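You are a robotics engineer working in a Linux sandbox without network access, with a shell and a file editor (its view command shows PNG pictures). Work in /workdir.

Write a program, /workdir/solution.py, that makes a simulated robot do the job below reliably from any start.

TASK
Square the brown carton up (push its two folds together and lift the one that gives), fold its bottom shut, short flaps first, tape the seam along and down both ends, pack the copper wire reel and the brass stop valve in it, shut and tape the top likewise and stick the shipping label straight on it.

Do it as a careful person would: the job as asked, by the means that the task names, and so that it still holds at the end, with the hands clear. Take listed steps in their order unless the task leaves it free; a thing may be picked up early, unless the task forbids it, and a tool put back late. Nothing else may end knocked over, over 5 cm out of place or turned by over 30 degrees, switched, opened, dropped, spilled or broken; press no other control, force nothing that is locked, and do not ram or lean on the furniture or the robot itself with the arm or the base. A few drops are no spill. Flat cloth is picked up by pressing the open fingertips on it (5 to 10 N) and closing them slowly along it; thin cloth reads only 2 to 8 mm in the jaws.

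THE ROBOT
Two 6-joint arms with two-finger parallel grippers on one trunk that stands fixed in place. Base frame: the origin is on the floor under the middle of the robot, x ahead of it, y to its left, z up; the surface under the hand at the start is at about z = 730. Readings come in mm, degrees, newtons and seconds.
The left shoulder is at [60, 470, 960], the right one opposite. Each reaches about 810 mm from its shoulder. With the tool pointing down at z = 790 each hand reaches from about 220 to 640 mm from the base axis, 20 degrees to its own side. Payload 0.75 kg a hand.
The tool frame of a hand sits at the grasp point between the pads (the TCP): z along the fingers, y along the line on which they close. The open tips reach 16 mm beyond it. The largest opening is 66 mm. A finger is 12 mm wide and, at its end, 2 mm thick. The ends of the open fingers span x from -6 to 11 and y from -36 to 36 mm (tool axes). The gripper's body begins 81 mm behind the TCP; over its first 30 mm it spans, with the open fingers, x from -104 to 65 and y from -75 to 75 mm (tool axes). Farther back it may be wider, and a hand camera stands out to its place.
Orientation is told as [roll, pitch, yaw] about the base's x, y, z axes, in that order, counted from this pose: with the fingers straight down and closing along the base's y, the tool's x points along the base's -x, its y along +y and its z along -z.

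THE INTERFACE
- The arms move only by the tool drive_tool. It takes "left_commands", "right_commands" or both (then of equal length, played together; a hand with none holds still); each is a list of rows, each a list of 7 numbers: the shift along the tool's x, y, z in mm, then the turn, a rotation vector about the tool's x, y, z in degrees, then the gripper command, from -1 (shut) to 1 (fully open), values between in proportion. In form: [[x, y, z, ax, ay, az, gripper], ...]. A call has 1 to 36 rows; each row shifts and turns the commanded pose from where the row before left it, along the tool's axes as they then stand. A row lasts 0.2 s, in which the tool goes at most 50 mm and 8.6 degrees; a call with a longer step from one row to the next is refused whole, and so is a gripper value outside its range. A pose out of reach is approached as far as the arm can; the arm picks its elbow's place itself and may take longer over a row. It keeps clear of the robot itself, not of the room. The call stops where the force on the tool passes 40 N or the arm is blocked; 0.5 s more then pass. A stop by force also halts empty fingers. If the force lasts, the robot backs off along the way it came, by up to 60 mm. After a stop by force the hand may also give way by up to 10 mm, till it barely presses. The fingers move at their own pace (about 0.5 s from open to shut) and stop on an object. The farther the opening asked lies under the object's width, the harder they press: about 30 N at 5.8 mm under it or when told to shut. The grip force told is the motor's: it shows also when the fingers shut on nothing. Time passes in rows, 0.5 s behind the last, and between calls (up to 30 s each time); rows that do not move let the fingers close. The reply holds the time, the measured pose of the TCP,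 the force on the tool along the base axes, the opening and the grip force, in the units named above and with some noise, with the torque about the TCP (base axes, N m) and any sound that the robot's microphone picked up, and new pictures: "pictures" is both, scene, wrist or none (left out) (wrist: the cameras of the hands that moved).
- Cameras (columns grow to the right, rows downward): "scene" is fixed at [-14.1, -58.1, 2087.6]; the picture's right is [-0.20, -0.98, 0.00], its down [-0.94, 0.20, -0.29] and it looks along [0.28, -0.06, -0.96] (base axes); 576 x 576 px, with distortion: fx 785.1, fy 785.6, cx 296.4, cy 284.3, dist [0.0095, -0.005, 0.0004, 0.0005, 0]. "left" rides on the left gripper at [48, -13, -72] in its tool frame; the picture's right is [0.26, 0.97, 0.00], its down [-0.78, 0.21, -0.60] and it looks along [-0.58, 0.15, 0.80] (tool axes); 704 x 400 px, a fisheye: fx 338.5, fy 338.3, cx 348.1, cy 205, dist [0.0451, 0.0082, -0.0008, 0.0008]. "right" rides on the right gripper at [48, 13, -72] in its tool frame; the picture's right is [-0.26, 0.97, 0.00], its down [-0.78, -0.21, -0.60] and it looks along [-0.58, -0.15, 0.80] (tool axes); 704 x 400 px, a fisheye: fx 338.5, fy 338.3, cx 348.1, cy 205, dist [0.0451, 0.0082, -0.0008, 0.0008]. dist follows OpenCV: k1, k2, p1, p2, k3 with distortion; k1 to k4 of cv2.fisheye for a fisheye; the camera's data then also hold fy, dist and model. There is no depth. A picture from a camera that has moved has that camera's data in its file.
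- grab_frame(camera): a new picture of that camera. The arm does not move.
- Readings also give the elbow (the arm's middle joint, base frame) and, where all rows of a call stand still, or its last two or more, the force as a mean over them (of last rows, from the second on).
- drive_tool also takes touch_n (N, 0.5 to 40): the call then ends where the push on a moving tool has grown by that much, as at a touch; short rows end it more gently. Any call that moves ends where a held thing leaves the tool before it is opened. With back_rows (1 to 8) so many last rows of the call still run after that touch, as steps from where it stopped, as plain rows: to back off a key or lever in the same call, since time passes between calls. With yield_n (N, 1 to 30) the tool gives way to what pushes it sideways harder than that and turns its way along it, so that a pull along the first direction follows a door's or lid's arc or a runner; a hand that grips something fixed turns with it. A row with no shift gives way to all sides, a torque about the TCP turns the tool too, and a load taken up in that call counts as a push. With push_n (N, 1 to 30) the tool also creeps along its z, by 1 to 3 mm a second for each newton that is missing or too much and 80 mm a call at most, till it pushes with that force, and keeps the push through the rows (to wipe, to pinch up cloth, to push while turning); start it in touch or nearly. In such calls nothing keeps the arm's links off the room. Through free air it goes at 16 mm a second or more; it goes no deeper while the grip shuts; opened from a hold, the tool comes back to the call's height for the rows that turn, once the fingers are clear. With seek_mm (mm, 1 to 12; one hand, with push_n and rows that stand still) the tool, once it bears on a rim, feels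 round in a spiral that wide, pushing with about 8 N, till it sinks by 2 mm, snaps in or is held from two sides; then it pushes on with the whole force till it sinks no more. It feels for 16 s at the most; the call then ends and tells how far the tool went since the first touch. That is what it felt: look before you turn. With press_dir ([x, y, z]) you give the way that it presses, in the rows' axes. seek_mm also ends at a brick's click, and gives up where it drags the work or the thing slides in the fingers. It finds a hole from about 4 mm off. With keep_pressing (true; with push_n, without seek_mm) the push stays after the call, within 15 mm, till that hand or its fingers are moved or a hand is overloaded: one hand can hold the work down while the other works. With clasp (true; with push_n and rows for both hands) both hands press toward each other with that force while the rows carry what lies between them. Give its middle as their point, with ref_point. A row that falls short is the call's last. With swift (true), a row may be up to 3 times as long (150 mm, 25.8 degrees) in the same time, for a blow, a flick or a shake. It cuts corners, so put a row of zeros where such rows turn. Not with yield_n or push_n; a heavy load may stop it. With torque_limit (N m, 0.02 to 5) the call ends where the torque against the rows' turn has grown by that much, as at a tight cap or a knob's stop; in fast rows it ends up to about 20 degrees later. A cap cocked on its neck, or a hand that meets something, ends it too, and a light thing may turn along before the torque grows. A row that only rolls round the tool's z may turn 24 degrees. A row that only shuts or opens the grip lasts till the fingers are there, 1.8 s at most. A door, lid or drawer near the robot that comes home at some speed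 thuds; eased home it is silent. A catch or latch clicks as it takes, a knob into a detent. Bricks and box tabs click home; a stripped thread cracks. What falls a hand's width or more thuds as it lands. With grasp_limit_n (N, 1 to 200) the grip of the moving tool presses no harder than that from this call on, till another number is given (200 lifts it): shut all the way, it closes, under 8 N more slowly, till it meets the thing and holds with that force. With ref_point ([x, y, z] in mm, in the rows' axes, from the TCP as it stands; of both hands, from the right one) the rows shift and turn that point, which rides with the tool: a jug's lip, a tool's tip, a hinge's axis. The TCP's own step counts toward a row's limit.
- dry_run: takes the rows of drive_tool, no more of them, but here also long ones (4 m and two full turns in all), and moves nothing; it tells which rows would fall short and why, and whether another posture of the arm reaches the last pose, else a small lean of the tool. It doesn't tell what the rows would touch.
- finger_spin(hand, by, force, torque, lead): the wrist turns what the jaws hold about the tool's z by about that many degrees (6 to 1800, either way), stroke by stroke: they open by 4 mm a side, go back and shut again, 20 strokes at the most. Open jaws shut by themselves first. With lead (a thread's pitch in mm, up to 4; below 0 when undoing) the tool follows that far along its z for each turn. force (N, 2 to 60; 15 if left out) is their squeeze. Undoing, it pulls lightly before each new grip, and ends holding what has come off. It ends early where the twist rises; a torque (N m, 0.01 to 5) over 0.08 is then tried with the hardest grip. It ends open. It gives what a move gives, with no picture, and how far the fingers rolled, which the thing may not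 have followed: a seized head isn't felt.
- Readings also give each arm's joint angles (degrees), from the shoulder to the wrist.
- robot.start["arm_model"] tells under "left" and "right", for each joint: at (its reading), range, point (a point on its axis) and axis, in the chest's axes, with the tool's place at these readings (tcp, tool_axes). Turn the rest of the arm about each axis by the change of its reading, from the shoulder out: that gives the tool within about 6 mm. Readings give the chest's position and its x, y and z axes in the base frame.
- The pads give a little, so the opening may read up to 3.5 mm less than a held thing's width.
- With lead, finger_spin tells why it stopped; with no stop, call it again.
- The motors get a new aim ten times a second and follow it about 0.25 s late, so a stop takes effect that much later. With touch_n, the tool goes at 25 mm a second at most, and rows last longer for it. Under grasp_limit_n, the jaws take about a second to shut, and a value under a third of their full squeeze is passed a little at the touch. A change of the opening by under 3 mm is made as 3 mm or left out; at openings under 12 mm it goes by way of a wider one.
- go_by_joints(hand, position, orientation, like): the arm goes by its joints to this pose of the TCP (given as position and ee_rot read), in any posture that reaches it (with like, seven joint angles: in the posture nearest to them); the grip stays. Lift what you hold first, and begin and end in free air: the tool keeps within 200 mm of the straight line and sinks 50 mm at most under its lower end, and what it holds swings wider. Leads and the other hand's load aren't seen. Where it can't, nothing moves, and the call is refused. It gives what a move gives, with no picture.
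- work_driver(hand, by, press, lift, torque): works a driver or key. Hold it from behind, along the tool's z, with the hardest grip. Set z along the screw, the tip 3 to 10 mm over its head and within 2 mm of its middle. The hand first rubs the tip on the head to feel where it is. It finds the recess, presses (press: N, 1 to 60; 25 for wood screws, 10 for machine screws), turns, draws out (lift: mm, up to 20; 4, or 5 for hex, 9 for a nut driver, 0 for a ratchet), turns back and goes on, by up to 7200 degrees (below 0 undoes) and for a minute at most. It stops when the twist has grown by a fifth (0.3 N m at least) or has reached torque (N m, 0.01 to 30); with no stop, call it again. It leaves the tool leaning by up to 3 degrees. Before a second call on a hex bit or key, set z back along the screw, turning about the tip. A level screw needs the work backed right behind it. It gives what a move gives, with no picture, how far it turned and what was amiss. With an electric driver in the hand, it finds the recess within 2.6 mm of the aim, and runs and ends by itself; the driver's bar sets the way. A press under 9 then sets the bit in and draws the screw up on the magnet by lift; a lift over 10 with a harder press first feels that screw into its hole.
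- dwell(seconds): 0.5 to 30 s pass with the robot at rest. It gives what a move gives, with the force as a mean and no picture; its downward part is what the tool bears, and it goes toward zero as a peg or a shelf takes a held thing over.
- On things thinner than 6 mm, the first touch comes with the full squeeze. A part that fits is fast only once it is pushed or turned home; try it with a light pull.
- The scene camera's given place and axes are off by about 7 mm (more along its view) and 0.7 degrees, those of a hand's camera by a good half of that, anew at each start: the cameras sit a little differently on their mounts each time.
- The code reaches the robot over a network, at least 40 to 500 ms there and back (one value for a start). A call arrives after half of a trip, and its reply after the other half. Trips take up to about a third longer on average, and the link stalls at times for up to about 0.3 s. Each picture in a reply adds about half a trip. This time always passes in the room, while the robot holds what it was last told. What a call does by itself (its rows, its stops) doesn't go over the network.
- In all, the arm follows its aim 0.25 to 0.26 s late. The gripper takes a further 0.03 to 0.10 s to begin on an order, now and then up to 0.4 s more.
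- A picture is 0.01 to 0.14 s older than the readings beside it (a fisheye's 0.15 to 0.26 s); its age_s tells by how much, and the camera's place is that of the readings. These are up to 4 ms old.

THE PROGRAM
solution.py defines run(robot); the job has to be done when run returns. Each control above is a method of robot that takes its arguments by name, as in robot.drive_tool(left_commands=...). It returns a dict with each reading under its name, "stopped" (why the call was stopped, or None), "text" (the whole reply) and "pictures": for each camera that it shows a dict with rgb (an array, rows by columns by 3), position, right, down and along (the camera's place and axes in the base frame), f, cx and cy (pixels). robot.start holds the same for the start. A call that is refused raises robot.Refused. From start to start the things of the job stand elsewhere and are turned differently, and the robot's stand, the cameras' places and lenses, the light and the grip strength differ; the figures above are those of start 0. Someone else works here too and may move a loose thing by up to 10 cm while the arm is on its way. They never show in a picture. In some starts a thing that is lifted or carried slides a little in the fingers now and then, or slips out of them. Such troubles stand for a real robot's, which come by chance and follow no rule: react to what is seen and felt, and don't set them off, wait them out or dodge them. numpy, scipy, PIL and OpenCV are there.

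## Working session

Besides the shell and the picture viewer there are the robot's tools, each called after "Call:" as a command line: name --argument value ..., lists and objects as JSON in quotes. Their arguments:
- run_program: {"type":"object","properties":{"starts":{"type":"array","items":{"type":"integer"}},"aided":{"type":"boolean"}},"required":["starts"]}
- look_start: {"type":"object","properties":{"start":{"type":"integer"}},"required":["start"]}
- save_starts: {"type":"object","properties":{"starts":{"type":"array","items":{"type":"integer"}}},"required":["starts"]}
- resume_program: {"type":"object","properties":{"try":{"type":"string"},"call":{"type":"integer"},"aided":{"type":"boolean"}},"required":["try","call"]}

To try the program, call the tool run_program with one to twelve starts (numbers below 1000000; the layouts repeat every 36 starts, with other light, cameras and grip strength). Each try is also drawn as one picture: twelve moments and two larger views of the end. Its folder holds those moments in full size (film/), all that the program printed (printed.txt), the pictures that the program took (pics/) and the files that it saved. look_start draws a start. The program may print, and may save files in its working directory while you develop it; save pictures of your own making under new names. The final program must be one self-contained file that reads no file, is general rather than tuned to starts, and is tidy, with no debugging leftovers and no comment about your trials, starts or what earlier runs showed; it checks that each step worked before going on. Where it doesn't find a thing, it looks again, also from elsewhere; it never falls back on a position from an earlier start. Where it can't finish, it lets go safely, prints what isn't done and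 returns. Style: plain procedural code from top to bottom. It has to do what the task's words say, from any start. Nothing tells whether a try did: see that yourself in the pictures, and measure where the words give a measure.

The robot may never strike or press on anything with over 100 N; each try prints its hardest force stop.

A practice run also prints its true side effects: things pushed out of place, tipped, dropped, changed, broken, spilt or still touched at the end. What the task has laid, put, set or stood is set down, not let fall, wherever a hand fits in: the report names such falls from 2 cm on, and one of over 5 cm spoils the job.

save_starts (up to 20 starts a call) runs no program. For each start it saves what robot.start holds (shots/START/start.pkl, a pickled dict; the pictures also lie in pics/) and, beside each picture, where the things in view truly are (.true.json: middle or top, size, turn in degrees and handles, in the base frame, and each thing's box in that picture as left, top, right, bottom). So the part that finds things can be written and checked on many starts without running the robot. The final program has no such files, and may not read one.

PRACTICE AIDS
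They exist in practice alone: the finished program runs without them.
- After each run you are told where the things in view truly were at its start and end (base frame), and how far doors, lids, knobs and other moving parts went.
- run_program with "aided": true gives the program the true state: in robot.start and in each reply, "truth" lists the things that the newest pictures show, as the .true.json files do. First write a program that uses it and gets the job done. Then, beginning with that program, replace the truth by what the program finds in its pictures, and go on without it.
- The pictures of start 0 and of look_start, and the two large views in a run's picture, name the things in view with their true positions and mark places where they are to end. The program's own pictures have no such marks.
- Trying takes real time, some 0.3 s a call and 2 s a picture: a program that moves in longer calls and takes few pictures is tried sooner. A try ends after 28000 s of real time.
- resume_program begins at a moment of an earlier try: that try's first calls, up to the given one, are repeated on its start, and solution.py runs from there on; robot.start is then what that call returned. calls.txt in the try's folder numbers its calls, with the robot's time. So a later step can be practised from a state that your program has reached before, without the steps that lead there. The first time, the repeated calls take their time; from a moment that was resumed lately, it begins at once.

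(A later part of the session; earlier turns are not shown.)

Call:
run_program --starts '[10,12,20,21,22,23,24,25,26,27,28,29]' --aided true

```text
start 10: the program ran to its end; ended at 1455 s after 544 calls; force stops 0; side effects: carton back top is still touched; carton front top is still touched; picture: runs/102_start10/film.png
truly, at the start (base frame, mm): brown carton middle [357.0, -122.0, 732.0], turned -93.0 degrees; copper wire reel middle [317.0, 79.0, 749.0], turned -108.0 degrees; brown carton inside top [312.0, -119.0, 808.0], turned -93.0 degrees; brass stop valve middle [340.0, 173.0, 750.0], turned 158.0 degrees; shipping label middle [506.0, 201.0, 805.0], turned -108.0 degrees; brown carton left wall middle [359.0, -87.0, 738.0], turned to 2.0 degrees (shut 90.0, open 0.0); brown carton left bottom flap middle [274.0, -82.0, 738.0], turned to 0.0 degrees (shut 90.0, open 0.0); brown carton front bottom flap middle [268.0, -117.0, 732.0], turned to 0.0 degrees (shut 90.0, open 0.0); brown carton left top flap middle [444.0, -91.0, 738.0], turned to 0.0 degrees (shut 90.0, open 0.0); brown carton front top flap middle [446.0, -127.0, 732.0], turned to 0.0 degrees (shut 90.0, open 0.0); brown carton back wall middle [349.0, -272.0, 741.0], turned to 178.0 degrees (shut 90.0, open 0.0); brown carton back bottom flap middle [260.0, -267.0, 741.0], turned to 0.0 degrees (shut 90.0, open 0.0); brown carton back top flap middle [438.0, -276.0, 741.0], turned to 0.0 degrees (shut 90.0, open 0.0); label feeder middle [531.0, 193.0, 767.0], turned -108.0 degrees; terminal block middle [357.0, 333.0, 748.0], turned -90.0 degrees; terminal cover middle [481.0, 336.0, 751.0], turned -90.0 degrees
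truly, at the end (base frame, mm): brown carton middle [381.0, -82.0, 782.0], turned 13.0 degrees; shipping label middle [506.0, 201.0, 805.0], turned -108.0 degrees; brown carton left top flap middle [324.0, -176.0, 827.0], turned to 93.2 degrees (shut 90.0, open 0.0); brown carton front top flap middle [389.0, -120.0, 833.0], turned to 90.3 degrees (shut 90.0, open 0.0); brown carton back top flap middle [402.0, -196.0, 833.0], turned to 90.4 degrees (shut 90.0, open 0.0); brown carton left wall middle [287.0, -183.0, 782.0], turned to 92.0 degrees (shut 90.0, open 0.0); brown carton back wall middle [410.0, -233.0, 782.0], turned to 88.0 degrees (shut 90.0, open 0.0); brown carton right top flap middle [467.0, -140.0, 828.0], turned to 91.4 degrees (shut 90.0, open 0.0); brown carton back bottom flap middle [402.0, -196.0, 732.0], turned to 90.0 degrees (shut 90.0, open 0.0); brown carton right wall middle [504.0, -132.0, 782.0], turned to 92.0 degrees (shut 90.0, open 0.0); red tape gun middle [602.0, -439.0, 757.0], turned 9.0 degrees; backing plate middle [345.0, -681.0, 749.0], turned -90.0 degrees; brake drum middle [530.0, -675.0, 756.0], turned -90.0 degrees; label feeder middle [531.0, 193.0, 767.0], turned -108.0 degrees; carton leaflet middle [776.0, -80.0, 863.0], turned -88.0 degrees
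truly, parts that move: brown carton left wall turns from 90 (shut) to 0 (open) degrees: 2 at the start, 2 to 135 on the way, 92 at the end; brown carton left bottom flap turns from 90 (shut) to 0 (open) degrees: 0 at the start, 0 to 151.5 on the way, 89.7 at the end; brown carton front bottom flap turns from 90 (shut) to 0 (open) degrees: 0 at the start, -1.5 to 90.4 on the way, 90 at the end; brown carton left top flap turns from 90 (shut) to 0 (open) degrees: 0 at the start, 0 to 148.1 on the way, 93.2 at the end; brown carton front top flap turns from 90 (shut) to 0 (open) degrees: 0 at the start, -51.4 to 90.4 on the way, 90.3 at the end; brown carton back wall turns from 90 (shut) to 0 (open) degrees: 178 at the start, 45 to 178 on the way, 88 at the end; brown carton back bottom flap turns from 90 (shut) to 0 (open) degrees: 0 at the start, 0 to 90.5 on the way, 90 at the end; brown carton back top flap turns from 90 (shut) to 0 (open) degrees: 0 at the start, -57.1 to 90.6 on the way, 90.4 at the end

start 12: the program ran to its end; ended at 1114 s after 377 calls; force stops 0; side effects: none; picture: runs/102_start12/film.png
truly, at the start (base frame, mm): brown carton middle [352.0, -12.0, 732.0], turned -73.0 degrees; copper wire reel middle [316.0, 343.0, 749.0], turned -80.0 degrees; brown carton inside top [310.0, -25.0, 808.0], turned -73.0 degrees; brass stop valve middle [311.0, 241.0, 750.0], turned -148.0 degrees; shipping label middle [479.0, 286.0, 805.0], turned -121.0 degrees; brown carton front bottom flap middle [267.0, -38.0, 732.0], turned to 0.0 degrees (shut 90.0, open 0.0); brown carton left bottom flap middle [261.0, -3.0, 738.0], turned to 0.0 degrees (shut 90.0, open 0.0); brown carton left wall middle [342.0, 22.0, 738.0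], turned to 2.0 degrees (shut 90.0, open 0.0); brown carton back bottom flap middle [310.0, -181.0, 741.0], turned to 0.0 degrees (shut 90.0, open 0.0); brown carton back wall middle [396.0, -156.0, 741.0], turned to 178.0 degrees (shut 90.0, open 0.0); brown carton left top flap middle [424.0, 46.0, 738.0], turned to 0.0 degrees (shut 90.0, open 0.0); brown carton front top flap middle [437.0, 13.0, 732.0], turned to 0.0 degrees (shut 90.0, open 0.0); brown carton back top flap middle [481.0, -130.0, 741.0], turned to 0.0 degrees (shut 90.0, open 0.0); label feeder middle [501.0, 272.0, 767.0], turned -121.0 degrees; terminal block middle [357.0, 433.0, 748.0], turned -90.0 degrees; red tape gun middle [437.0, -321.0, 759.0], turned -3.0 degrees
truly, at the end (base frame, mm): brown carton middle [395.0, -47.0, 782.0], turned 4.0 degrees; shipping label middle [399.0, -100.0, 835.0], turned -85.0 degrees; shaft cap middle [419.0, 475.0, 746.0], turned -90.0 degrees; thumb nut middle [419.0, 530.0, 747.0], turned 90.0 degrees; terminal cover middle [481.0, 436.0, 751.0], turned -90.0 degrees; terminal block middle [357.0, 433.0, 748.0], turned -90.0 degrees; thumb nut middle [357.0, 530.0, 747.0], turned 90.0 degrees; capacitor middle [543.0, 475.0, 766.0], turned -90.0 degrees; thumb nut middle [481.0, 530.0, 747.0], turned 90.0 degrees; motor parts board middle [450.0, 502.0, 735.0], turned -90.0 degrees; ball bearing middle [419.0, 585.0, 745.0], turned -90.0 degrees; ball bearing middle [357.0, 585.0, 745.0], turned -90.0 degrees; shaft sleeve middle [481.0, 585.0, 745.0], turned -90.0 degrees; thumb nut middle [543.0, 530.0, 747.0], turned 90.0 degrees; speed knob middle [543.0, 420.0, 748.0], turned -90.0 degrees; red tape gun middle [441.0, -321.0, 759.0], turned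 -3.0 degrees
truly, parts that move: brown carton front bottom flap turns from 90 (shut) to 0 (open) degrees: 0 at the start, -1.5 to 90.6 on the way, 90 at the end; brown carton left bottom flap turns from 90 (shut) to 0 (open) degrees: 0 at the start, 0 to 148.9 on the way, 89.7 at the end; brown carton left wall turns from 90 (shut) to 0 (open) degrees: 2 at the start, 2 to 135 on the way, 90.2 at the end; brown carton back bottom flap turns from 90 (shut) to 0 (open) degrees: 0 at the start, 0 to 90.8 on the way, 90 at the end; brown carton back wall turns from 90 (shut) to 0 (open) degrees: 178 at the start, 45 to 178 on the way, 89.8 at the end; brown carton left top flap turns from 90 (shut) to 0 (open) degrees: 0 at the start, 0 to 146.9 on the way, 91 at the end; brown carton front top flap turns from 90 (shut) to 0 (open) degrees: 0 at the start, -49.9 to 90.7 on the way, 90.4 at the end; brown carton back top flap turns from 90 (shut) to 0 (open) degrees: 0 at the start, -54.4 to 91.2 on the way, 90.3 at the end

start 20: the program ran to its end; ended at 1176 s after 460 calls; force stops 0; side effects: none; picture: runs/102_start20/film.png
truly, at the start (base frame, mm): brown carton middle [367.0, 21.0, 732.0], turned -93.0 degrees; copper wire reel middle [453.0, 223.0, 749.0], turned 27.0 degrees; brown carton inside top [323.0, 24.0, 808.0], turned -93.0 degrees; brass stop valve middle [360.0, 265.0, 750.0], turned -85.0 degrees; shipping label middle [566.0, 201.0, 805.0], turned -91.0 degrees; brown carton back wall middle [359.0, -128.0, 741.0], turned to 178.0 degrees (shut 90.0, open 0.0); brown carton left wall middle [369.0, 57.0, 738.0], turned to 2.0 degrees (shut 90.0, open 0.0); brown carton back bottom flap middle [270.0, -123.0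, 741.0], turned to 0.0 degrees (shut 90.0, open 0.0); brown carton front bottom flap middle [279.0, 26.0, 732.0], turned to 0.0 degrees (shut 90.0, open 0.0); brown carton left bottom flap middle [284.0, 61.0, 738.0], turned to 0.0 degrees (shut 90.0, open 0.0); brown carton back top flap middle [448.0, -133.0, 741.0], turned to 0.0 degrees (shut 90.0, open 0.0); brown carton front top flap middle [456.0, 17.0, 732.0], turned to 0.0 degrees (shut 90.0, open 0.0); brown carton left top flap middle [454.0, 52.0, 738.0], turned to 0.0 degrees (shut 90.0, open 0.0); terminal block middle [357.0, 383.0, 748.0], turned -90.0 degrees; terminal cover middle [481.0, 386.0, 751.0], turned -90.0 degrees; shaft cap middle [419.0, 425.0, 746.0], turned -90.0 degrees
truly, at the end (base frame, mm): brown carton middle [378.0, -74.0, 782.0], turned 10.0 degrees; shipping label middle [391.0, -127.0, 835.0], turned -79.0 degrees; thumb nut middle [419.0, 480.0, 747.0], turned 90.0 degrees; thumb nut middle [357.0, 480.0, 747.0], turned 90.0 degrees; shaft cap middle [419.0, 425.0, 746.0], turned -90.0 degrees; thumb nut middle [481.0, 480.0, 747.0], turned 90.0 degrees; ball bearing middle [419.0, 535.0, 745.0], turned -90.0 degrees; ball bearing middle [357.0, 535.0, 745.0], turned -90.0 degrees; terminal block middle [357.0, 383.0, 748.0], turned -90.0 degrees; terminal cover middle [481.0, 386.0, 751.0], turned -90.0 degrees; capacitor middle [543.0, 425.0, 766.0], turned -90.0 degrees; motor parts board middle [450.0, 452.0, 735.0], turned -90.0 degrees; red tape gun middle [466.0, -372.0, 759.0], turned -11.0 degrees; shaft sleeve middle [481.0, 535.0, 745.0], turned -90.0 degrees; thumb nut middle [543.0, 480.0, 747.0], turned 90.0 degrees; dust collar middle [543.0, 535.0, 744.0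], turned -90.0 degrees
truly, parts that move: brown carton back wall turns from 90 (shut) to 0 (open) degrees: 178 at the start, 45 to 178 on the way, 89.2 at the end; brown carton left wall turns from 90 (shut) to 0 (open) degrees: 2 at the start, 2 to 135 on the way, 90.8 at the end; brown carton back bottom flap turns from 90 (shut) to 0 (open) degrees: 0 at the start, 0 to 90.7 on the way, 90 at the end; brown carton front bottom flap turns from 90 (shut) to 0 (open) degrees: 0 at the start, -1.5 to 90.5 on the way, 90 at the end; brown carton left bottom flap turns from 90 (shut) to 0 (open) degrees: 0 at the start, 0 to 150.3 on the way, 89.7 at the end; brown carton back top flap turns from 90 (shut) to 0 (open) degrees: 0 at the start, -56.2 to 90.9 on the way, 90.1 at the end; brown carton front top flap turns from 90 (shut) to 0 (open) degrees: 0 at the start, -51.2 to 90.7 on the way, 90.3 at the end; brown carton left top flap turns from 90 (shut) to 0 (open) degrees: 0 at the start, 0 to 144.8 on the way, 90 at the end

start 21: the program ran to its end; ended at 1343 s after 480 calls; force stops 0; side effects: none; picture: runs/102_start21/film.png
truly, at the start (base frame, mm): copper wire reel middle [377.0, 134.0, 749.0], turned -106.0 degrees; brown carton inside top [448.0, -128.0, 808.0], turned -99.0 degrees; brass stop valve middle [312.0, -28.0, 750.0], turned -116.0 degrees; shipping label middle [481.0, 70.0, 805.0], turned -77.0 degrees; label feeder middle [506.0, 76.0, 767.0], turned -77.0 degrees; terminal block middle [357.0, 233.0, 748.0], turned -90.0 degrees; brown carton back bottom flap middle [381.0, -270.0, 741.0], turned to 0.0 degrees (shut 90.0, open 0.0); brown carton back wall middle [469.0, -283.0, 741.0], turned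 to 178.0 degrees (shut 90.0, open 0.0); terminal cover middle [481.0, 236.0, 751.0], turned -90.0 degrees; shaft cap middle [419.0, 275.0, 746.0], turned -90.0 degrees; brown carton left bottom flap middle [413.0, -88.0, 738.0], turned to 0.0 degrees (shut 90.0, open 0.0); brown carton back top flap middle [556.0, -297.0, 741.0], turned to 0.0 degrees (shut 90.0, open 0.0); brown carton front bottom flap middle [404.0, -122.0, 732.0], turned to 0.0 degrees (shut 90.0, open 0.0); speed knob middle [543.0, 220.0, 748.0], turned -90.0 degrees; thumb nut middle [357.0, 330.0, 747.0], turned 90.0 degrees; motor parts board middle [450.0, 302.0, 735.0], turned -90.0 degrees
truly, at the end (base frame, mm): brown carton middle [390.0, -65.0, 782.0], turned 4.0 degrees; shipping label middle [397.0, -112.0, 835.0], turned -86.0 degrees; red tape gun middle [439.0, -527.0, 759.0], turned -15.0 degrees; ball bearing middle [419.0, 385.0, 745.0], turned -90.0 degrees; ball bearing middle [357.0, 385.0, 745.0], turned -90.0 degrees; motor foot middle [460.0, 545.0, 786.0], turned -90.0 degrees; shaft sleeve middle [481.0, 385.0, 745.0], turned -90.0 degrees; thumb nut middle [419.0, 330.0, 747.0], turned 90.0 degrees; thumb nut middle [357.0, 330.0, 747.0], turned 90.0 degrees; thumb nut middle [481.0, 330.0, 747.0], turned 90.0 degrees; dust collar middle [543.0, 385.0, 744.0], turned -90.0 degrees; brown carton back top flap middle [399.0, -180.0, 833.0], turned to 90.0 degrees (shut 90.0, open 0.0); thumb nut middle [543.0, 330.0, 747.0], turned 90.0 degrees; shaft cap middle [419.0, 275.0, 746.0], turned -90.0 degrees; motor parts board middle [450.0, 302.0, 735.0], turned -90.0 degrees; brown carton back wall middle [402.0, -218.0, 782.0], turned to 90.1 degrees (shut 90.0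, open 0.0)
truly, parts that move: brown carton back bottom flap turns from 90 (shut) to 0 (open) degrees: 0 at the start, 0 to 90.9 on the way, 90 at the end; brown carton back wall turns from 90 (shut) to 0 (open) degrees: 178 at the start, 45 to 178 on the way, 90.1 at the end; brown carton left bottom flap turns from 90 (shut) to 0 (open) degrees: 0 at the start, 0 to 146.7 on the way, 89.7 at the end; brown carton back top flap turns from 90 (shut) to 0 (open) degrees: 0 at the start, -55 to 90.9 on the way, 90 at the end; brown carton front bottom flap turns from 90 (shut) to 0 (open) degrees: 0 at the start, -1.5 to 90.7 on the way, 90 at the end; brown carton left wall turns from 90 (shut) to 0 (open) degrees: 2 at the start, 2 to 135 on the way, 89.9 at the end; brown carton front top flap turns from 90 (shut) to 0 (open) degrees: 0 at the start, -49.8 to 90.7 on the way, 90.3 at the end; brown carton left top flap turns from 90 (shut) to 0 (open) degrees: 0 at the start, 0 to 146.1 on the way, 90 at the end

start 22: the program ran to its end; ended at 1032 s after 385 calls; force stops 0; side effects: none; picture: runs/102_start22/film.png
truly, at the start (base frame, mm): brown carton middle [396.0, -64.0, 732.0], turned -78.0 degrees; copper wire reel middle [315.0, 284.0, 749.0], turned -141.0 degrees; brown carton inside top [352.0, -73.0, 808.0], turned -78.0 degrees; brass stop valve middle [343.0, 160.0, 750.0], turned -111.0 degrees; shipping label middle [483.0, 259.0, 805.0], turned -100.0 degrees; label feeder middle [508.0, 254.0, 767.0], turned -100.0 degrees; brown carton left bottom flap middle [305.0, -48.0, 738.0], turned to 0.0 degrees (shut 90.0, open 0.0); terminal block middle [357.0, 383.0, 748.0], turned -90.0 degrees; brown carton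 front bottom flap middle [309.0, -83.0, 732.0], turned to 0.0 degrees (shut 90.0, open 0.0); brown carton left wall middle [388.0, -30.0, 738.0], turned to 2.0 degrees (shut 90.0, open 0.0); terminal cover middle [481.0, 386.0, 751.0], turned -90.0 degrees; shaft cap middle [419.0, 425.0, 746.0], turned -90.0 degrees; brown carton back bottom flap middle [340.0, -229.0, 741.0], turned to 0.0 degrees (shut 90.0, open 0.0); speed knob middle [543.0, 370.0, 748.0], turned -90.0 degrees; brown carton back wall middle [427.0, -211.0, 741.0], turned to 178.0 degrees (shut 90.0, open 0.0); brown carton left top flap middle [471.0, -12.0, 738.0], turned to 0.0 degrees (shut 90.0, open 0.0)
truly, at the end (base frame, mm): brown carton middle [388.0, -71.0, 782.0], turned 7.0 degrees; shipping label middle [398.0, -120.0, 835.0], turned -83.0 degrees; thumb nut middle [419.0, 480.0, 747.0], turned 90.0 degrees; thumb nut middle [357.0, 480.0, 747.0], turned 90.0 degrees; shaft cap middle [419.0, 425.0, 746.0], turned -90.0 degrees; thumb nut middle [481.0, 480.0, 747.0], turned 90.0 degrees; ball bearing middle [419.0, 535.0, 745.0], turned -90.0 degrees; ball bearing middle [357.0, 535.0, 745.0], turned -90.0 degrees; red tape gun middle [486.0, -404.0, 759.0], turned -5.0 degrees; terminal block middle [357.0, 383.0, 748.0], turned -90.0 degrees; terminal cover middle [481.0, 386.0, 751.0], turned -90.0 degrees; capacitor middle [543.0, 425.0, 766.0], turned -90.0 degrees; motor parts board middle [450.0, 452.0, 735.0], turned -90.0 degrees; shaft sleeve middle [481.0, 535.0, 745.0], turned -90.0 degrees; thumb nut middle [543.0, 480.0, 747.0], turned 90.0 degrees; dust collar middle [543.0, 535.0, 744.0], turned -90.0 degrees
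truly, parts that move: brown carton left bottom flap turns from 90 (shut) to 0 (open) degrees: 0 at the start, 0 to 149 on the way, 89.7 at the end; brown carton front bottom flap turns from 90 (shut) to 0 (open) degrees: 0 at the start, -1.5 to 90.6 on the way, 90 at the end; brown carton left wall turns from 90 (shut) to 0 (open) degrees: 2 at the start, 2 to 135 on the way, 90.8 at the end; brown carton back bottom flap turns from 90 (shut) to 0 (open) degrees: 0 at the start, 0 to 90.8 on the way, 90 at the end; brown carton back wall turns from 90 (shut) to 0 (open) degrees: 178 at the start, 45 to 178 on the way, 89.2 at the end; brown carton left top flap turns from 90 (shut) to 0 (open) degrees: 0 at the start, 0 to 146.5 on the way, 90 at the end; brown carton back top flap turns from 90 (shut) to 0 (open) degrees: 0 at the start, -53.5 to 91.1 on the way, 90.1 at the end; brown carton front top flap turns from 90 (shut) to 0 (open) degrees: 0 at the start, -51.1 to 90.8 on the way, 90.3 at the end

start 23: the program ran to its end; ended at 1389 s after 532 calls; force stops 1, the hardest at 40 N; side effects: none; picture: runs/102_start23/film.png
truly, at the start (base frame, mm): brown carton middle [340.0, -155.0, 732.0], turned -75.0 degrees; copper wire reel middle [310.0, 20.0, 749.0], turned -138.0 degrees; brown carton inside top [296.0, -166.0, 808.0], turned -75.0 degrees; brass stop valve middle [511.0, 145.0, 750.0], turned 7.0 degrees; shipping label middle [474.0, 40.0, 805.0], turned -96.0 degrees; brown carton back wall middle [378.0, -300.0, 741.0], turned to 178.0 degrees (shut 90.0, open 0.0); brown carton back bottom flap middle [292.0, -322.0, 741.0], turned to 0.0 degrees (shut 90.0, open 0.0); brown carton back top flap middle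 [464.0, -277.0, 741.0], turned to 0.0 degrees (shut 90.0, open 0.0); brown carton left wall middle [331.0, -121.0, 738.0], turned to 2.0 degrees (shut 90.0, open 0.0); brown carton front bottom flap middle [254.0, -178.0, 732.0], turned to 0.0 degrees (shut 90.0, open 0.0); brown carton front top flap middle [426.0, -132.0, 732.0], turned to 0.0 degrees (shut 90.0, open 0.0); brown carton left bottom flap middle [249.0, -143.0, 738.0], turned to 0.0 degrees (shut 90.0, open 0.0); brown carton left top flap middle [413.0, -99.0, 738.0], turned to 0.0 degrees (shut 90.0, open 0.0); red tape gun middle [410.0, -508.0, 759.0], turned 4.0 degrees; terminal block middle [357.0, 233.0, 748.0], turned -90.0 degrees; label feeder middle [500.0, 37.0, 767.0], turned -96.0 degrees
truly, at the end (base frame, mm): brown carton middle [386.0, -75.0, 782.0], turned 6.0 degrees; shipping label middle [353.0, -25.0, 767.0], turned 17.0 degrees; brown carton front top flap middle [390.0, -113.0, 833.0], turned to 90.7 degrees (shut 90.0, open 0.0); brown carton right top flap middle [467.0, -143.0, 826.0], turned to 95.3 degrees (shut 90.0, open 0.0); brown carton left top flap middle [321.0, -159.0, 826.0], turned to 95.0 degrees (shut 90.0, open 0.0); brown carton back top flap middle [398.0, -189.0, 833.0], turned to 90.4 degrees (shut 90.0, open 0.0); label feeder middle [500.0, 37.0, 767.0], turned -96.0 degrees; brown carton right wall middle [505.0, -140.0, 782.0], turned to 90.0 degrees (shut 90.0, open 0.0); brown carton left wall middle [283.0, -163.0, 782.0], turned to 90.0 degrees (shut 90.0, open 0.0); brown carton front bottom flap middle [390.0, -113.0, 732.0], turned to 90.0 degrees (shut 90.0, open 0.0); brown carton back wall middle [402.0, -227.0, 782.0], turned to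 90.0 degrees (shut 90.0, open 0.0); terminal block middle [357.0, 233.0, 748.0], turned -90.0 degrees; terminal cover middle [481.0, 236.0, 751.0], turned -90.0 degrees; speed knob middle [543.0, 220.0, 748.0], turned -90.0 degrees; shaft cap middle [419.0, 275.0, 746.0], turned -90.0 degrees; capacitor middle [543.0, 275.0, 766.0], turned -90.0 degrees
truly, parts that move: brown carton back wall turns from 90 (shut) to 0 (open) degrees: 178 at the start, 45 to 178 on the way, 90 at the end; brown carton back bottom flap turns from 90 (shut) to 0 (open) degrees: 0 at the start, 0 to 91.1 on the way, 90 at the end; brown carton back top flap turns from 90 (shut) to 0 (open) degrees: 0 at the start, -55.1 to 91.5 on the way, 90.4 at the end; brown carton left wall turns from 90 (shut) to 0 (open) degrees: 2 at the start, 2 to 135 on the way, 90 at the end; brown carton front bottom flap turns from 90 (shut) to 0 (open) degrees: 0 at the start, -1.5 to 90.9 on the way, 90 at the end; brown carton front top flap turns from 90 (shut) to 0 (open) degrees: 0 at the start, -52.2 to 91 on the way, 90.7 at the end; brown carton left bottom flap turns from 90 (shut) to 0 (open) degrees: 0 at the start, 0 to 150.8 on the way, 89.7 at the end; brown carton left top flap turns from 90 (shut) to 0 (open) degrees: 0 at the start, 0 to 146.6 on the way, 95 at the end

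start 24: the program ran to its end; ended at 1302 s after 491 calls; force stops 0; side effects: none; picture: runs/102_start24/film.png
truly, at the start (base frame, mm): brown carton middle [335.0, -224.0, 732.0], turned -94.0 degrees; copper wire reel middle [287.0, 64.0, 749.0], turned -85.0 degrees; brown carton inside top [290.0, -221.0, 808.0], turned -94.0 degrees; brass stop valve middle [366.0, 101.0, 750.0], turned 122.0 degrees; shipping label middle [489.0, 98.0, 805.0], turned -120.0 degrees; label feeder middle [511.0, 85.0, 767.0], turned -120.0 degrees; brown carton front top flap middle [424.0, -230.0, 732.0], turned to 0.0 degrees (shut 90.0, open 0.0); brown carton left top flap middle [422.0, -194.0, 738.0], turned to 0.0 degrees (shut 90.0, open 0.0); brown carton left wall middle [337.0, -189.0, 738.0], turned to 2.0 degrees (shut 90.0, open 0.0); brown carton back wall middle [325.0, -373.0, 741.0], turned to 178.0 degrees (shut 90.0, open 0.0); brown carton back top flap middle [413.0, -379.0, 741.0], turned to 0.0 degrees (shut 90.0, open 0.0); terminal block middle [307.0, 233.0, 748.0], turned -90.0 degrees; terminal cover middle [431.0, 236.0, 751.0], turned -90.0 degrees; brown carton left bottom flap middle [253.0, -183.0, 738.0], turned to 0.0 degrees (shut 90.0, open 0.0); brown carton front bottom flap middle [246.0, -218.0, 732.0], turned to 0.0 degrees (shut 90.0, open 0.0); brown carton back bottom flap middle [236.0, -367.0, 741.0], turned to 0.0 degrees (shut 90.0, open 0.0)
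truly, at the end (base frame, mm): brown carton middle [388.0, -73.0, 782.0], turned 7.0 degrees; shipping label middle [398.0, -123.0, 835.0], turned -82.0 degrees; red tape gun middle [495.0, -547.0, 759.0], turned 7.0 degrees; ball bearing middle [369.0, 385.0, 745.0], turned -90.0 degrees; motor foot middle [410.0, 545.0, 786.0], turned -90.0 degrees; shaft sleeve middle [431.0, 385.0, 745.0], turned -90.0 degrees; ball bearing middle [307.0, 385.0, 745.0], turned -90.0 degrees; dust collar middle [493.0, 385.0, 744.0], turned -90.0 degrees; thumb nut middle [369.0, 330.0, 747.0], turned 90.0 degrees; thumb nut middle [431.0, 330.0, 747.0], turned 90.0 degrees; thumb nut middle [307.0, 330.0, 747.0], turned 90.0 degrees; brown carton back top flap middle [403.0, -187.0, 833.0], turned to 90.2 degrees (shut 90.0, open 0.0); thumb nut middle [493.0, 330.0, 747.0], turned 90.0 degrees; capacitor middle [493.0, 275.0, 766.0], turned -90.0 degrees; brown carton back wall middle [408.0, -225.0, 782.0], turned to 90.1 degrees (shut 90.0, open 0.0); motor parts board middle [400.0, 302.0, 735.0], turned -90.0 degrees
truly, parts that move: brown carton front top flap turns from 90 (shut) to 0 (open) degrees: 0 at the start, -49.9 to 91 on the way, 90.3 at the end; brown carton left top flap turns from 90 (shut) to 0 (open) degrees: 0 at the start, 0 to 148.8 on the way, 90 at the end; brown carton left wall turns from 90 (shut) to 0 (open) degrees: 2 at the start, 2 to 135 on the way, 89.9 at the end; brown carton back wall turns from 90 (shut) to 0 (open) degrees: 178 at the start, 45 to 178 on the way, 90.1 at the end; brown carton back top flap turns from 90 (shut) to 0 (open) degrees: 0 at the start, -55.8 to 91.4 on the way, 90.2 at the end; brown carton left bottom flap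 turns from 90 (shut) to 0 (open) degrees: 0 at the start, 0 to 149.5 on the way, 89.7 at the end; brown carton front bottom flap turns from 90 (shut) to 0 (open) degrees: 0 at the start, -1.5 to 90.9 on the way, 90 at the end; brown carton back bottom flap turns from 90 (shut) to 0 (open) degrees: 0 at the start, 0 to 91.1 on the way, 90 at the end

start 25: the program ran to its end; ended at 1130 s after 403 calls; force stops 0; side effects: none; picture: runs/102_start25/film.png
truly, at the start (base frame, mm): brown carton middle [499.0, -182.0, 732.0], turned -120.0 degrees; copper wire reel middle [310.0, -6.0, 749.0], turned 102.0 degrees; brown carton inside top [460.0, -160.0, 808.0], turned -120.0 degrees; brass stop valve middle [398.0, 142.0, 750.0], turned -132.0 degrees; shipping label middle [564.0, 75.0, 805.0], turned -89.0 degrees; terminal block middle [357.0, 233.0, 748.0], turned -90.0 degrees; terminal cover middle [481.0, 236.0, 751.0], turned -90.0 degrees; shaft cap middle [419.0, 275.0, 746.0], turned -90.0 degrees; speed knob middle [543.0, 220.0, 748.0], turned -90.0 degrees; label feeder middle [590.0, 75.0, 767.0], turned -89.0 degrees; capacitor middle [543.0, 275.0, 766.0], turned -90.0 degrees; motor parts board middle [450.0, 302.0, 735.0], turned -90.0 degrees; thumb nut middle [419.0, 330.0, 747.0], turned 90.0 degrees; thumb nut middle [357.0, 330.0, 747.0], turned 90.0 degrees; brown carton back bottom flap middle [348.0, -269.0, 741.0], turned to 0.0 degrees (shut 90.0, open 0.0); thumb nut middle [481.0, 330.0, 747.0], turned 90.0 degrees
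truly, at the end (base frame, mm): brown carton middle [390.0, -65.0, 782.0], turned 5.0 degrees; shipping label middle [395.0, -115.0, 835.0], turned -85.0 degrees; red tape gun middle [423.0, -579.0, 759.0], turned 10.0 degrees; ball bearing middle [419.0, 385.0, 745.0], turned -90.0 degrees; ball bearing middle [357.0, 385.0, 745.0], turned -90.0 degrees; motor foot middle [460.0, 545.0, 786.0], turned -90.0 degrees; shaft sleeve middle [481.0, 385.0, 745.0], turned -90.0 degrees; thumb nut middle [419.0, 330.0, 747.0], turned 90.0 degrees; thumb nut middle [357.0, 330.0, 747.0], turned 90.0 degrees; thumb nut middle [481.0, 330.0, 747.0], turned 90.0 degrees; dust collar middle [543.0, 385.0, 744.0], turned -90.0 degrees; brown carton back top flap middle [398.0, -180.0, 833.0], turned to 90.2 degrees (shut 90.0, open 0.0); shaft cap middle [419.0, 275.0, 746.0], turned -90.0 degrees; motor parts board middle [450.0, 302.0, 735.0], turned -90.0 degrees; thumb nut middle [543.0, 330.0, 747.0], turned 90.0 degrees; brown carton back wall middle [402.0, -218.0, 782.0], turned to 89.2 degrees (shut 90.0, open 0.0)
truly, parts that move: brown carton back bottom flap turns from 90 (shut) to 0 (open) degrees: 0 at the start, 0 to 90.9 on the way, 90 at the end; brown carton back wall turns from 90 (shut) to 0 (open) degrees: 178 at the start, 45 to 178 on the way, 89.2 at the end; brown carton front bottom flap turns from 90 (shut) to 0 (open) degrees: 0 at the start, -1.5 to 90.7 on the way, 90 at the end; brown carton left bottom flap turns from 90 (shut) to 0 (open) degrees: 0 at the start, 0 to 151.1 on the way, 89.7 at the end; brown carton left wall turns from 90 (shut) to 0 (open) degrees: 2 at the start, 2 to 135 on the way, 90.8 at the end; brown carton left top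 flap turns from 90 (shut) to 0 (open) degrees: 0 at the start, 0 to 148.4 on the way, 91.4 at the end; brown carton front top flap turns from 90 (shut) to 0 (open) degrees: 0 at the start, -50.2 to 90.6 on the way, 90.4 at the end; brown carton back top flap turns from 90 (shut) to 0 (open) degrees: 0 at the start, -57.7 to 90.8 on the way, 90.2 at the end

start 26: the program ran to its end; ended at 1038 s after 394 calls; force stops 0; side effects: none; picture: runs/102_start26/film.png
truly, at the start (base frame, mm): brown carton middle [377.0, 26.0, 732.0], turned -78.0 degrees; copper wire reel middle [484.0, 192.0, 749.0], turned 98.0 degrees; brown carton inside top [333.0, 17.0, 808.0], turned -78.0 degrees; brass stop valve middle [427.0, 304.0, 750.0], turned 8.0 degrees; shipping label middle [597.0, 192.0, 805.0], turned -91.0 degrees; terminal block middle [407.0, 383.0, 748.0], turned -90.0 degrees; brown carton back bottom flap middle [322.0, -139.0, 741.0], turned to 0.0 degrees (shut 90.0, open 0.0); brown carton back wall middle [409.0, -120.0, 741.0], turned to 178.0 degrees (shut 90.0, open 0.0); shaft cap middle [469.0, 425.0, 746.0], turned -90.0 degrees; brown carton front bottom flap middle [290.0, 7.0, 732.0], turned to 0.0 degrees (shut 90.0, open 0.0); thumb nut middle [407.0, 480.0, 747.0], turned 90.0 degrees; brown carton left bottom flap middle [286.0, 43.0, 738.0], turned to 0.0 degrees (shut 90.0, open 0.0); terminal cover middle [531.0, 386.0, 751.0], turned -90.0 degrees; brown carton left wall middle [369.0, 61.0, 738.0], turned to 2.0 degrees (shut 90.0, open 0.0); thumb nut middle [469.0, 480.0, 747.0], turned 90.0 degrees; brown carton back top flap middle [496.0, -101.0, 741.0], turned to 0.0 degrees (shut 90.0, open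 0.0)
truly, at the end (base frame, mm): brown carton middle [419.0, -32.0, 782.0], turned 1.0 degrees; shipping label middle [423.0, -85.0, 835.0], turned -90.0 degrees; thumb nut middle [407.0, 480.0, 747.0], turned 90.0 degrees; thumb nut middle [469.0, 480.0, 747.0], turned 90.0 degrees; ball bearing middle [407.0, 535.0, 745.0], turned -90.0 degrees; shaft cap middle [469.0, 425.0, 746.0], turned -90.0 degrees; terminal block middle [407.0, 383.0, 748.0], turned -90.0 degrees; ball bearing middle [469.0, 535.0, 745.0], turned -90.0 degrees; thumb nut middle [531.0, 480.0, 747.0], turned 90.0 degrees; motor parts board middle [500.0, 452.0, 735.0], turned -90.0 degrees; terminal cover middle [531.0, 386.0, 751.0], turned -90.0 degrees; shaft sleeve middle [531.0, 535.0, 745.0], turned -90.0 degrees; capacitor middle [593.0, 425.0, 766.0], turned -90.0 degrees; red tape gun middle [521.0, -367.0, 759.0], turned 6.0 degrees; thumb nut middle [593.0, 480.0, 747.0], turned 90.0 degrees; backing plate middle [395.0, -631.0, 749.0], turned -90.0 degrees
truly, parts that move: brown carton back bottom flap turns from 90 (shut) to 0 (open) degrees: 0 at the start, 0 to 91.1 on the way, 90 at the end; brown carton back wall turns from 90 (shut) to 0 (open) degrees: 178 at the start, 45 to 178 on the way, 89.8 at the end; brown carton front bottom flap turns from 90 (shut) to 0 (open) degrees: 0 at the start, -1.5 to 90.9 on the way, 90 at the end; brown carton left bottom flap turns from 90 (shut) to 0 (open) degrees: 0 at the start, 0 to 151 on the way, 89.7 at the end; brown carton left wall turns from 90 (shut) to 0 (open) degrees: 2 at the start, 2 to 135 on the way, 90.2 at the end; brown carton back top flap turns from 90 (shut) to 0 (open) degrees: 0 at the start, -53.2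 to 91.1 on the way, 90.3 at the end; brown carton left top flap turns from 90 (shut) to 0 (open) degrees: 0 at the start, 0 to 142.7 on the way, 90.2 at the end; brown carton front top flap turns from 90 (shut) to 0 (open) degrees: 0 at the start, -50.5 to 90.9 on the way, 90.3 at the end

start 27: the program ran to its end; ended at 1290 s after 441 calls; force stops 0; side effects: none; picture: runs/102_start27/film.png
truly, at the start (base frame, mm): copper wire reel middle [326.0, 229.0, 749.0], turned -17.0 degrees; brown carton inside top [412.0, -108.0, 808.0], turned -83.0 degrees; brass stop valve middle [350.0, 100.0, 750.0], turned -114.0 degrees; shipping label middle [481.0, 140.0, 805.0], turned -58.0 degrees; label feeder middle [503.0, 154.0, 767.0], turned -58.0 degrees; terminal block middle [357.0, 333.0, 748.0], turned -90.0 degrees; brown carton left bottom flap middle [367.0, -78.0, 738.0], turned to 0.0 degrees (shut 90.0, open 0.0); brown carton front bottom flap middle [368.0, -113.0, 732.0], turned to 0.0 degrees (shut 90.0, open 0.0); terminal cover middle [481.0, 336.0, 751.0], turned -90.0 degrees; shaft cap middle [419.0, 375.0, 746.0], turned -90.0 degrees; brown carton left wall middle [452.0, -67.0, 738.0], turned to 2.0 degrees (shut 90.0, open 0.0); brown carton back bottom flap middle [386.0, -262.0, 741.0], turned to 0.0 degrees (shut 90.0, open 0.0); speed knob middle [543.0, 320.0, 748.0], turned -90.0 degrees; thumb nut middle [357.0, 430.0, 747.0], turned 90.0 degrees; motor parts board middle [450.0, 402.0, 735.0], turned -90.0 degrees; capacitor middle [543.0, 375.0, 766.0], turned -90.0 degrees
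truly, at the end (base frame, mm): brown carton middle [398.0, -74.0, 782.0], turned 6.0 degrees; shipping label middle [407.0, -122.0, 835.0], turned -83.0 degrees; red tape gun middle [454.0, -431.0, 759.0], turned 19.0 degrees; thumb nut middle [419.0, 430.0, 747.0], turned 90.0 degrees; ball bearing middle [419.0, 485.0, 745.0], turned -90.0 degrees; thumb nut middle [357.0, 430.0, 747.0], turned 90.0 degrees; ball bearing middle [357.0, 485.0, 745.0], turned -90.0 degrees; thumb nut middle [481.0, 430.0, 747.0], turned 90.0 degrees; shaft sleeve middle [481.0, 485.0, 745.0], turned -90.0 degrees; shaft cap middle [419.0, 375.0, 746.0], turned -90.0 degrees; capacitor middle [543.0, 375.0, 766.0], turned -90.0 degrees; motor parts board middle [450.0, 402.0, 735.0], turned -90.0 degrees; thumb nut middle [543.0, 430.0, 747.0], turned 90.0 degrees; terminal cover middle [481.0, 336.0, 751.0], turned -90.0 degrees; dust collar middle [543.0, 485.0, 744.0], turned -90.0 degrees; terminal block middle [357.0, 333.0, 748.0], turned -90.0 degrees
truly, parts that move: brown carton left bottom flap turns from 90 (shut) to 0 (open) degrees: 0 at the start, 0 to 151 on the way, 89.7 at the end; brown carton front bottom flap turns from 90 (shut) to 0 (open) degrees: 0 at the start, -1.5 to 90.9 on the way, 90 at the end; brown carton left wall turns from 90 (shut) to 0 (open) degrees: 2 at the start, 2 to 135 on the way, 90 at the end; brown carton back bottom flap turns from 90 (shut) to 0 (open) degrees: 0 at the start, 0 to 91 on the way, 90 at the end; brown carton back wall turns from 90 (shut) to 0 (open) degrees: 178 at the start, 45 to 178 on the way, 90 at the end; brown carton back top flap turns from 90 (shut) to 0 (open) degrees: 0 at the start, -52.6 to 91.2 on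 the way, 90 at the end; brown carton front top flap turns from 90 (shut) to 0 (open) degrees: 0 at the start, -52.1 to 90.9 on the way, 90.3 at the end; brown carton left top flap turns from 90 (shut) to 0 (open) degrees: 0 at the start, 0 to 146.4 on the way, 90 at the end

start 28: the program ran to its end; ended at 1043 s after 382 calls; force stops 0; side effects: none; picture: runs/102_start28/film.png
truly, at the start (base frame, mm): brown carton middle [356.0, -21.0, 732.0], turned -110.0 degrees; copper wire reel middle [290.0, 250.0, 749.0], turned -74.0 degrees; brown carton inside top [314.0, -6.0, 808.0], turned -110.0 degrees; brass stop valve middle [405.0, 161.0, 750.0], turned -3.0 degrees; shipping label middle [496.0, 212.0, 805.0], turned -93.0 degrees; terminal cover middle [431.0, 386.0, 751.0], turned -90.0 degrees; terminal block middle [307.0, 383.0, 748.0], turned -90.0 degrees; shaft cap middle [369.0, 425.0, 746.0], turned -90.0 degrees; speed knob middle [493.0, 370.0, 748.0], turned -90.0 degrees; label feeder middle [522.0, 211.0, 767.0], turned -93.0 degrees; capacitor middle [493.0, 425.0, 766.0], turned -90.0 degrees; brown carton back bottom flap middle [221.0, -131.0, 741.0], turned to 0.0 degrees (shut 90.0, open 0.0); brown carton front bottom flap middle [272.0, 10.0, 732.0], turned to 0.0 degrees (shut 90.0, open 0.0); brown carton left bottom flap middle [288.0, 41.0, 738.0], turned to 0.0 degrees (shut 90.0, open 0.0); brown carton back wall middle [304.0, -162.0, 741.0], turned to 178.0 degrees (shut 90.0, open 0.0); motor parts board middle [400.0, 452.0, 735.0], turned -90.0 degrees
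truly, at the end (base frame, mm): brown carton middle [378.0, -65.0, 782.0], turned 10.0 degrees; shipping label middle [391.0, -115.0, 835.0], turned -79.0 degrees; capacitor middle [493.0, 425.0, 766.0], turned -90.0 degrees; thumb nut middle [431.0, 480.0, 747.0], turned 90.0 degrees; thumb nut middle [369.0, 480.0, 747.0], turned 90.0 degrees; shaft cap middle [369.0, 425.0, 746.0], turned -90.0 degrees; terminal cover middle [431.0, 386.0, 751.0], turned -90.0 degrees; shaft sleeve middle [431.0, 535.0, 745.0], turned -90.0 degrees; ball bearing middle [369.0, 535.0, 745.0], turned -90.0 degrees; thumb nut middle [493.0, 480.0, 747.0], turned 90.0 degrees; red tape gun middle [437.0, -374.0, 759.0], turned 14.0 degrees; thumb nut middle [307.0, 480.0, 747.0], turned 90.0 degrees; motor parts board middle [400.0, 452.0, 735.0], turned -90.0 degrees; ball bearing middle [307.0, 535.0, 745.0], turned -90.0 degrees; dust collar middle [493.0, 535.0, 744.0], turned -90.0 degrees; terminal block middle [307.0, 383.0, 748.0], turned -90.0 degrees
truly, parts that move: brown carton back bottom flap turns from 90 (shut) to 0 (open) degrees: 0 at the start, 0 to 90.5 on the way, 90 at the end; brown carton front bottom flap turns from 90 (shut) to 0 (open) degrees: 0 at the start, -1.5 to 90.4 on the way, 90 at the end; brown carton left bottom flap turns from 90 (shut) to 0 (open) degrees: 0 at the start, 0 to 150 on the way, 89.7 at the end; brown carton back wall turns from 90 (shut) to 0 (open) degrees: 178 at the start, 45 to 178 on the way, 89 at the end; brown carton back top flap turns from 90 (shut) to 0 (open) degrees: 0 at the start, -54.5 to 90.8 on the way, 90.1 at the end; brown carton front top flap turns from 90 (shut) to 0 (open) degrees: 0 at the start,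 -50.6 to 90.5 on the way, 90.3 at the end; brown carton left wall turns from 90 (shut) to 0 (open) degrees: 2 at the start, 2 to 135 on the way, 91 at the end; brown carton left top flap turns from 90 (shut) to 0 (open) degrees: 0 at the start, 0 to 145.4 on the way, 90.1 at the end

start 29: the program ran to its end; ended at 1053 s after 406 calls; force stops 0; side effects: none; picture: runs/102_start29/film.png
truly, at the start (base frame, mm): brown carton middle [374.0, -53.0, 732.0], turned -101.0 degrees; copper wire reel middle [314.0, 221.0, 749.0], turned 135.0 degrees; brown carton inside top [331.0, -45.0, 808.0], turned -101.0 degrees; brass stop valve middle [350.0, 123.0, 750.0], turned 14.0 degrees; shipping label middle [474.0, 201.0, 805.0], turned -111.0 degrees; brown carton left wall middle [381.0, -19.0, 738.0], turned to 2.0 degrees (shut 90.0, open 0.0); terminal block middle [357.0, 333.0, 748.0], turned -90.0 degrees; brown carton front bottom flap middle [287.0, -37.0, 732.0], turned to 0.0 degrees (shut 90.0, open 0.0); brown carton left bottom flap middle [297.0, -3.0, 738.0], turned to 0.0 degrees (shut 90.0, open 0.0); brown carton back wall middle [346.0, -201.0, 741.0], turned to 178.0 degrees (shut 90.0, open 0.0); terminal cover middle [481.0, 336.0, 751.0], turned -90.0 degrees; shaft cap middle [419.0, 375.0, 746.0], turned -90.0 degrees; brown carton back bottom flap middle [259.0, -184.0, 741.0], turned to 0.0 degrees (shut 90.0, open 0.0); brown carton front top flap middle [462.0, -70.0, 732.0], turned to 0.0 degrees (shut 90.0, open 0.0); label feeder middle [498.0, 192.0, 767.0], turned -111.0 degrees; brown carton left top flap middle [464.0, -35.0, 738.0], turned to 0.0 degrees (shut 90.0, open 0.0)
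truly, at the end (base frame, mm): brown carton middle [396.0, -70.0, 782.0], turned 8.0 degrees; shipping label middle [407.0, -119.0, 835.0], turned -82.0 degrees; thumb nut middle [419.0, 430.0, 747.0], turned 90.0 degrees; ball bearing middle [419.0, 485.0, 745.0], turned -90.0 degrees; thumb nut middle [357.0, 430.0, 747.0], turned 90.0 degrees; ball bearing middle [357.0, 485.0, 745.0], turned -90.0 degrees; thumb nut middle [481.0, 430.0, 747.0], turned 90.0 degrees; shaft sleeve middle [481.0, 485.0, 745.0], turned -90.0 degrees; red tape gun middle [455.0, -409.0, 759.0], turned 22.0 degrees; shaft cap middle [419.0, 375.0, 746.0], turned -90.0 degrees; motor parts board middle [450.0, 402.0, 735.0], turned -90.0 degrees; capacitor middle [543.0, 375.0, 766.0], turned -90.0 degrees; terminal cover middle [481.0, 336.0, 751.0], turned -90.0 degrees; terminal block middle [357.0, 333.0, 748.0], turned -90.0 degrees; thumb nut middle [543.0, 430.0, 747.0], turned 90.0 degrees; dust collar middle [543.0, 485.0, 744.0], turned -90.0 degrees
truly, parts that move: brown carton left wall turns from 90 (shut) to 0 (open) degrees: 2 at the start, 2 to 135 on the way, 91.6 at the end; brown carton front bottom flap turns from 90 (shut) to 0 (open) degrees: 0 at the start, -1.5 to 90.4 on the way, 90 at the end; brown carton left bottom flap turns from 90 (shut) to 0 (open) degrees: 0 at the start, 0 to 151.3 on the way, 89.7 at the end; brown carton back wall turns from 90 (shut) to 0 (open) degrees: 178 at the start, 45 to 178 on the way, 88.4 at the end; brown carton back bottom flap turns from 90 (shut) to 0 (open) degrees: 0 at the start, 0 to 90.6 on the way, 90 at the end; brown carton front top flap turns from 90 (shut) to 0 (open) degrees: 0 at the start, -50.9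 to 90.4 on the way, 90.3 at the end; brown carton left top flap turns from 90 (shut) to 0 (open) degrees: 0 at the start, 0 to 147.2 on the way, 90 at the end; brown carton back top flap turns from 90 (shut) to 0 (open) degrees: 0 at the start, -55.3 to 90.7 on the way, 90 at the end
```

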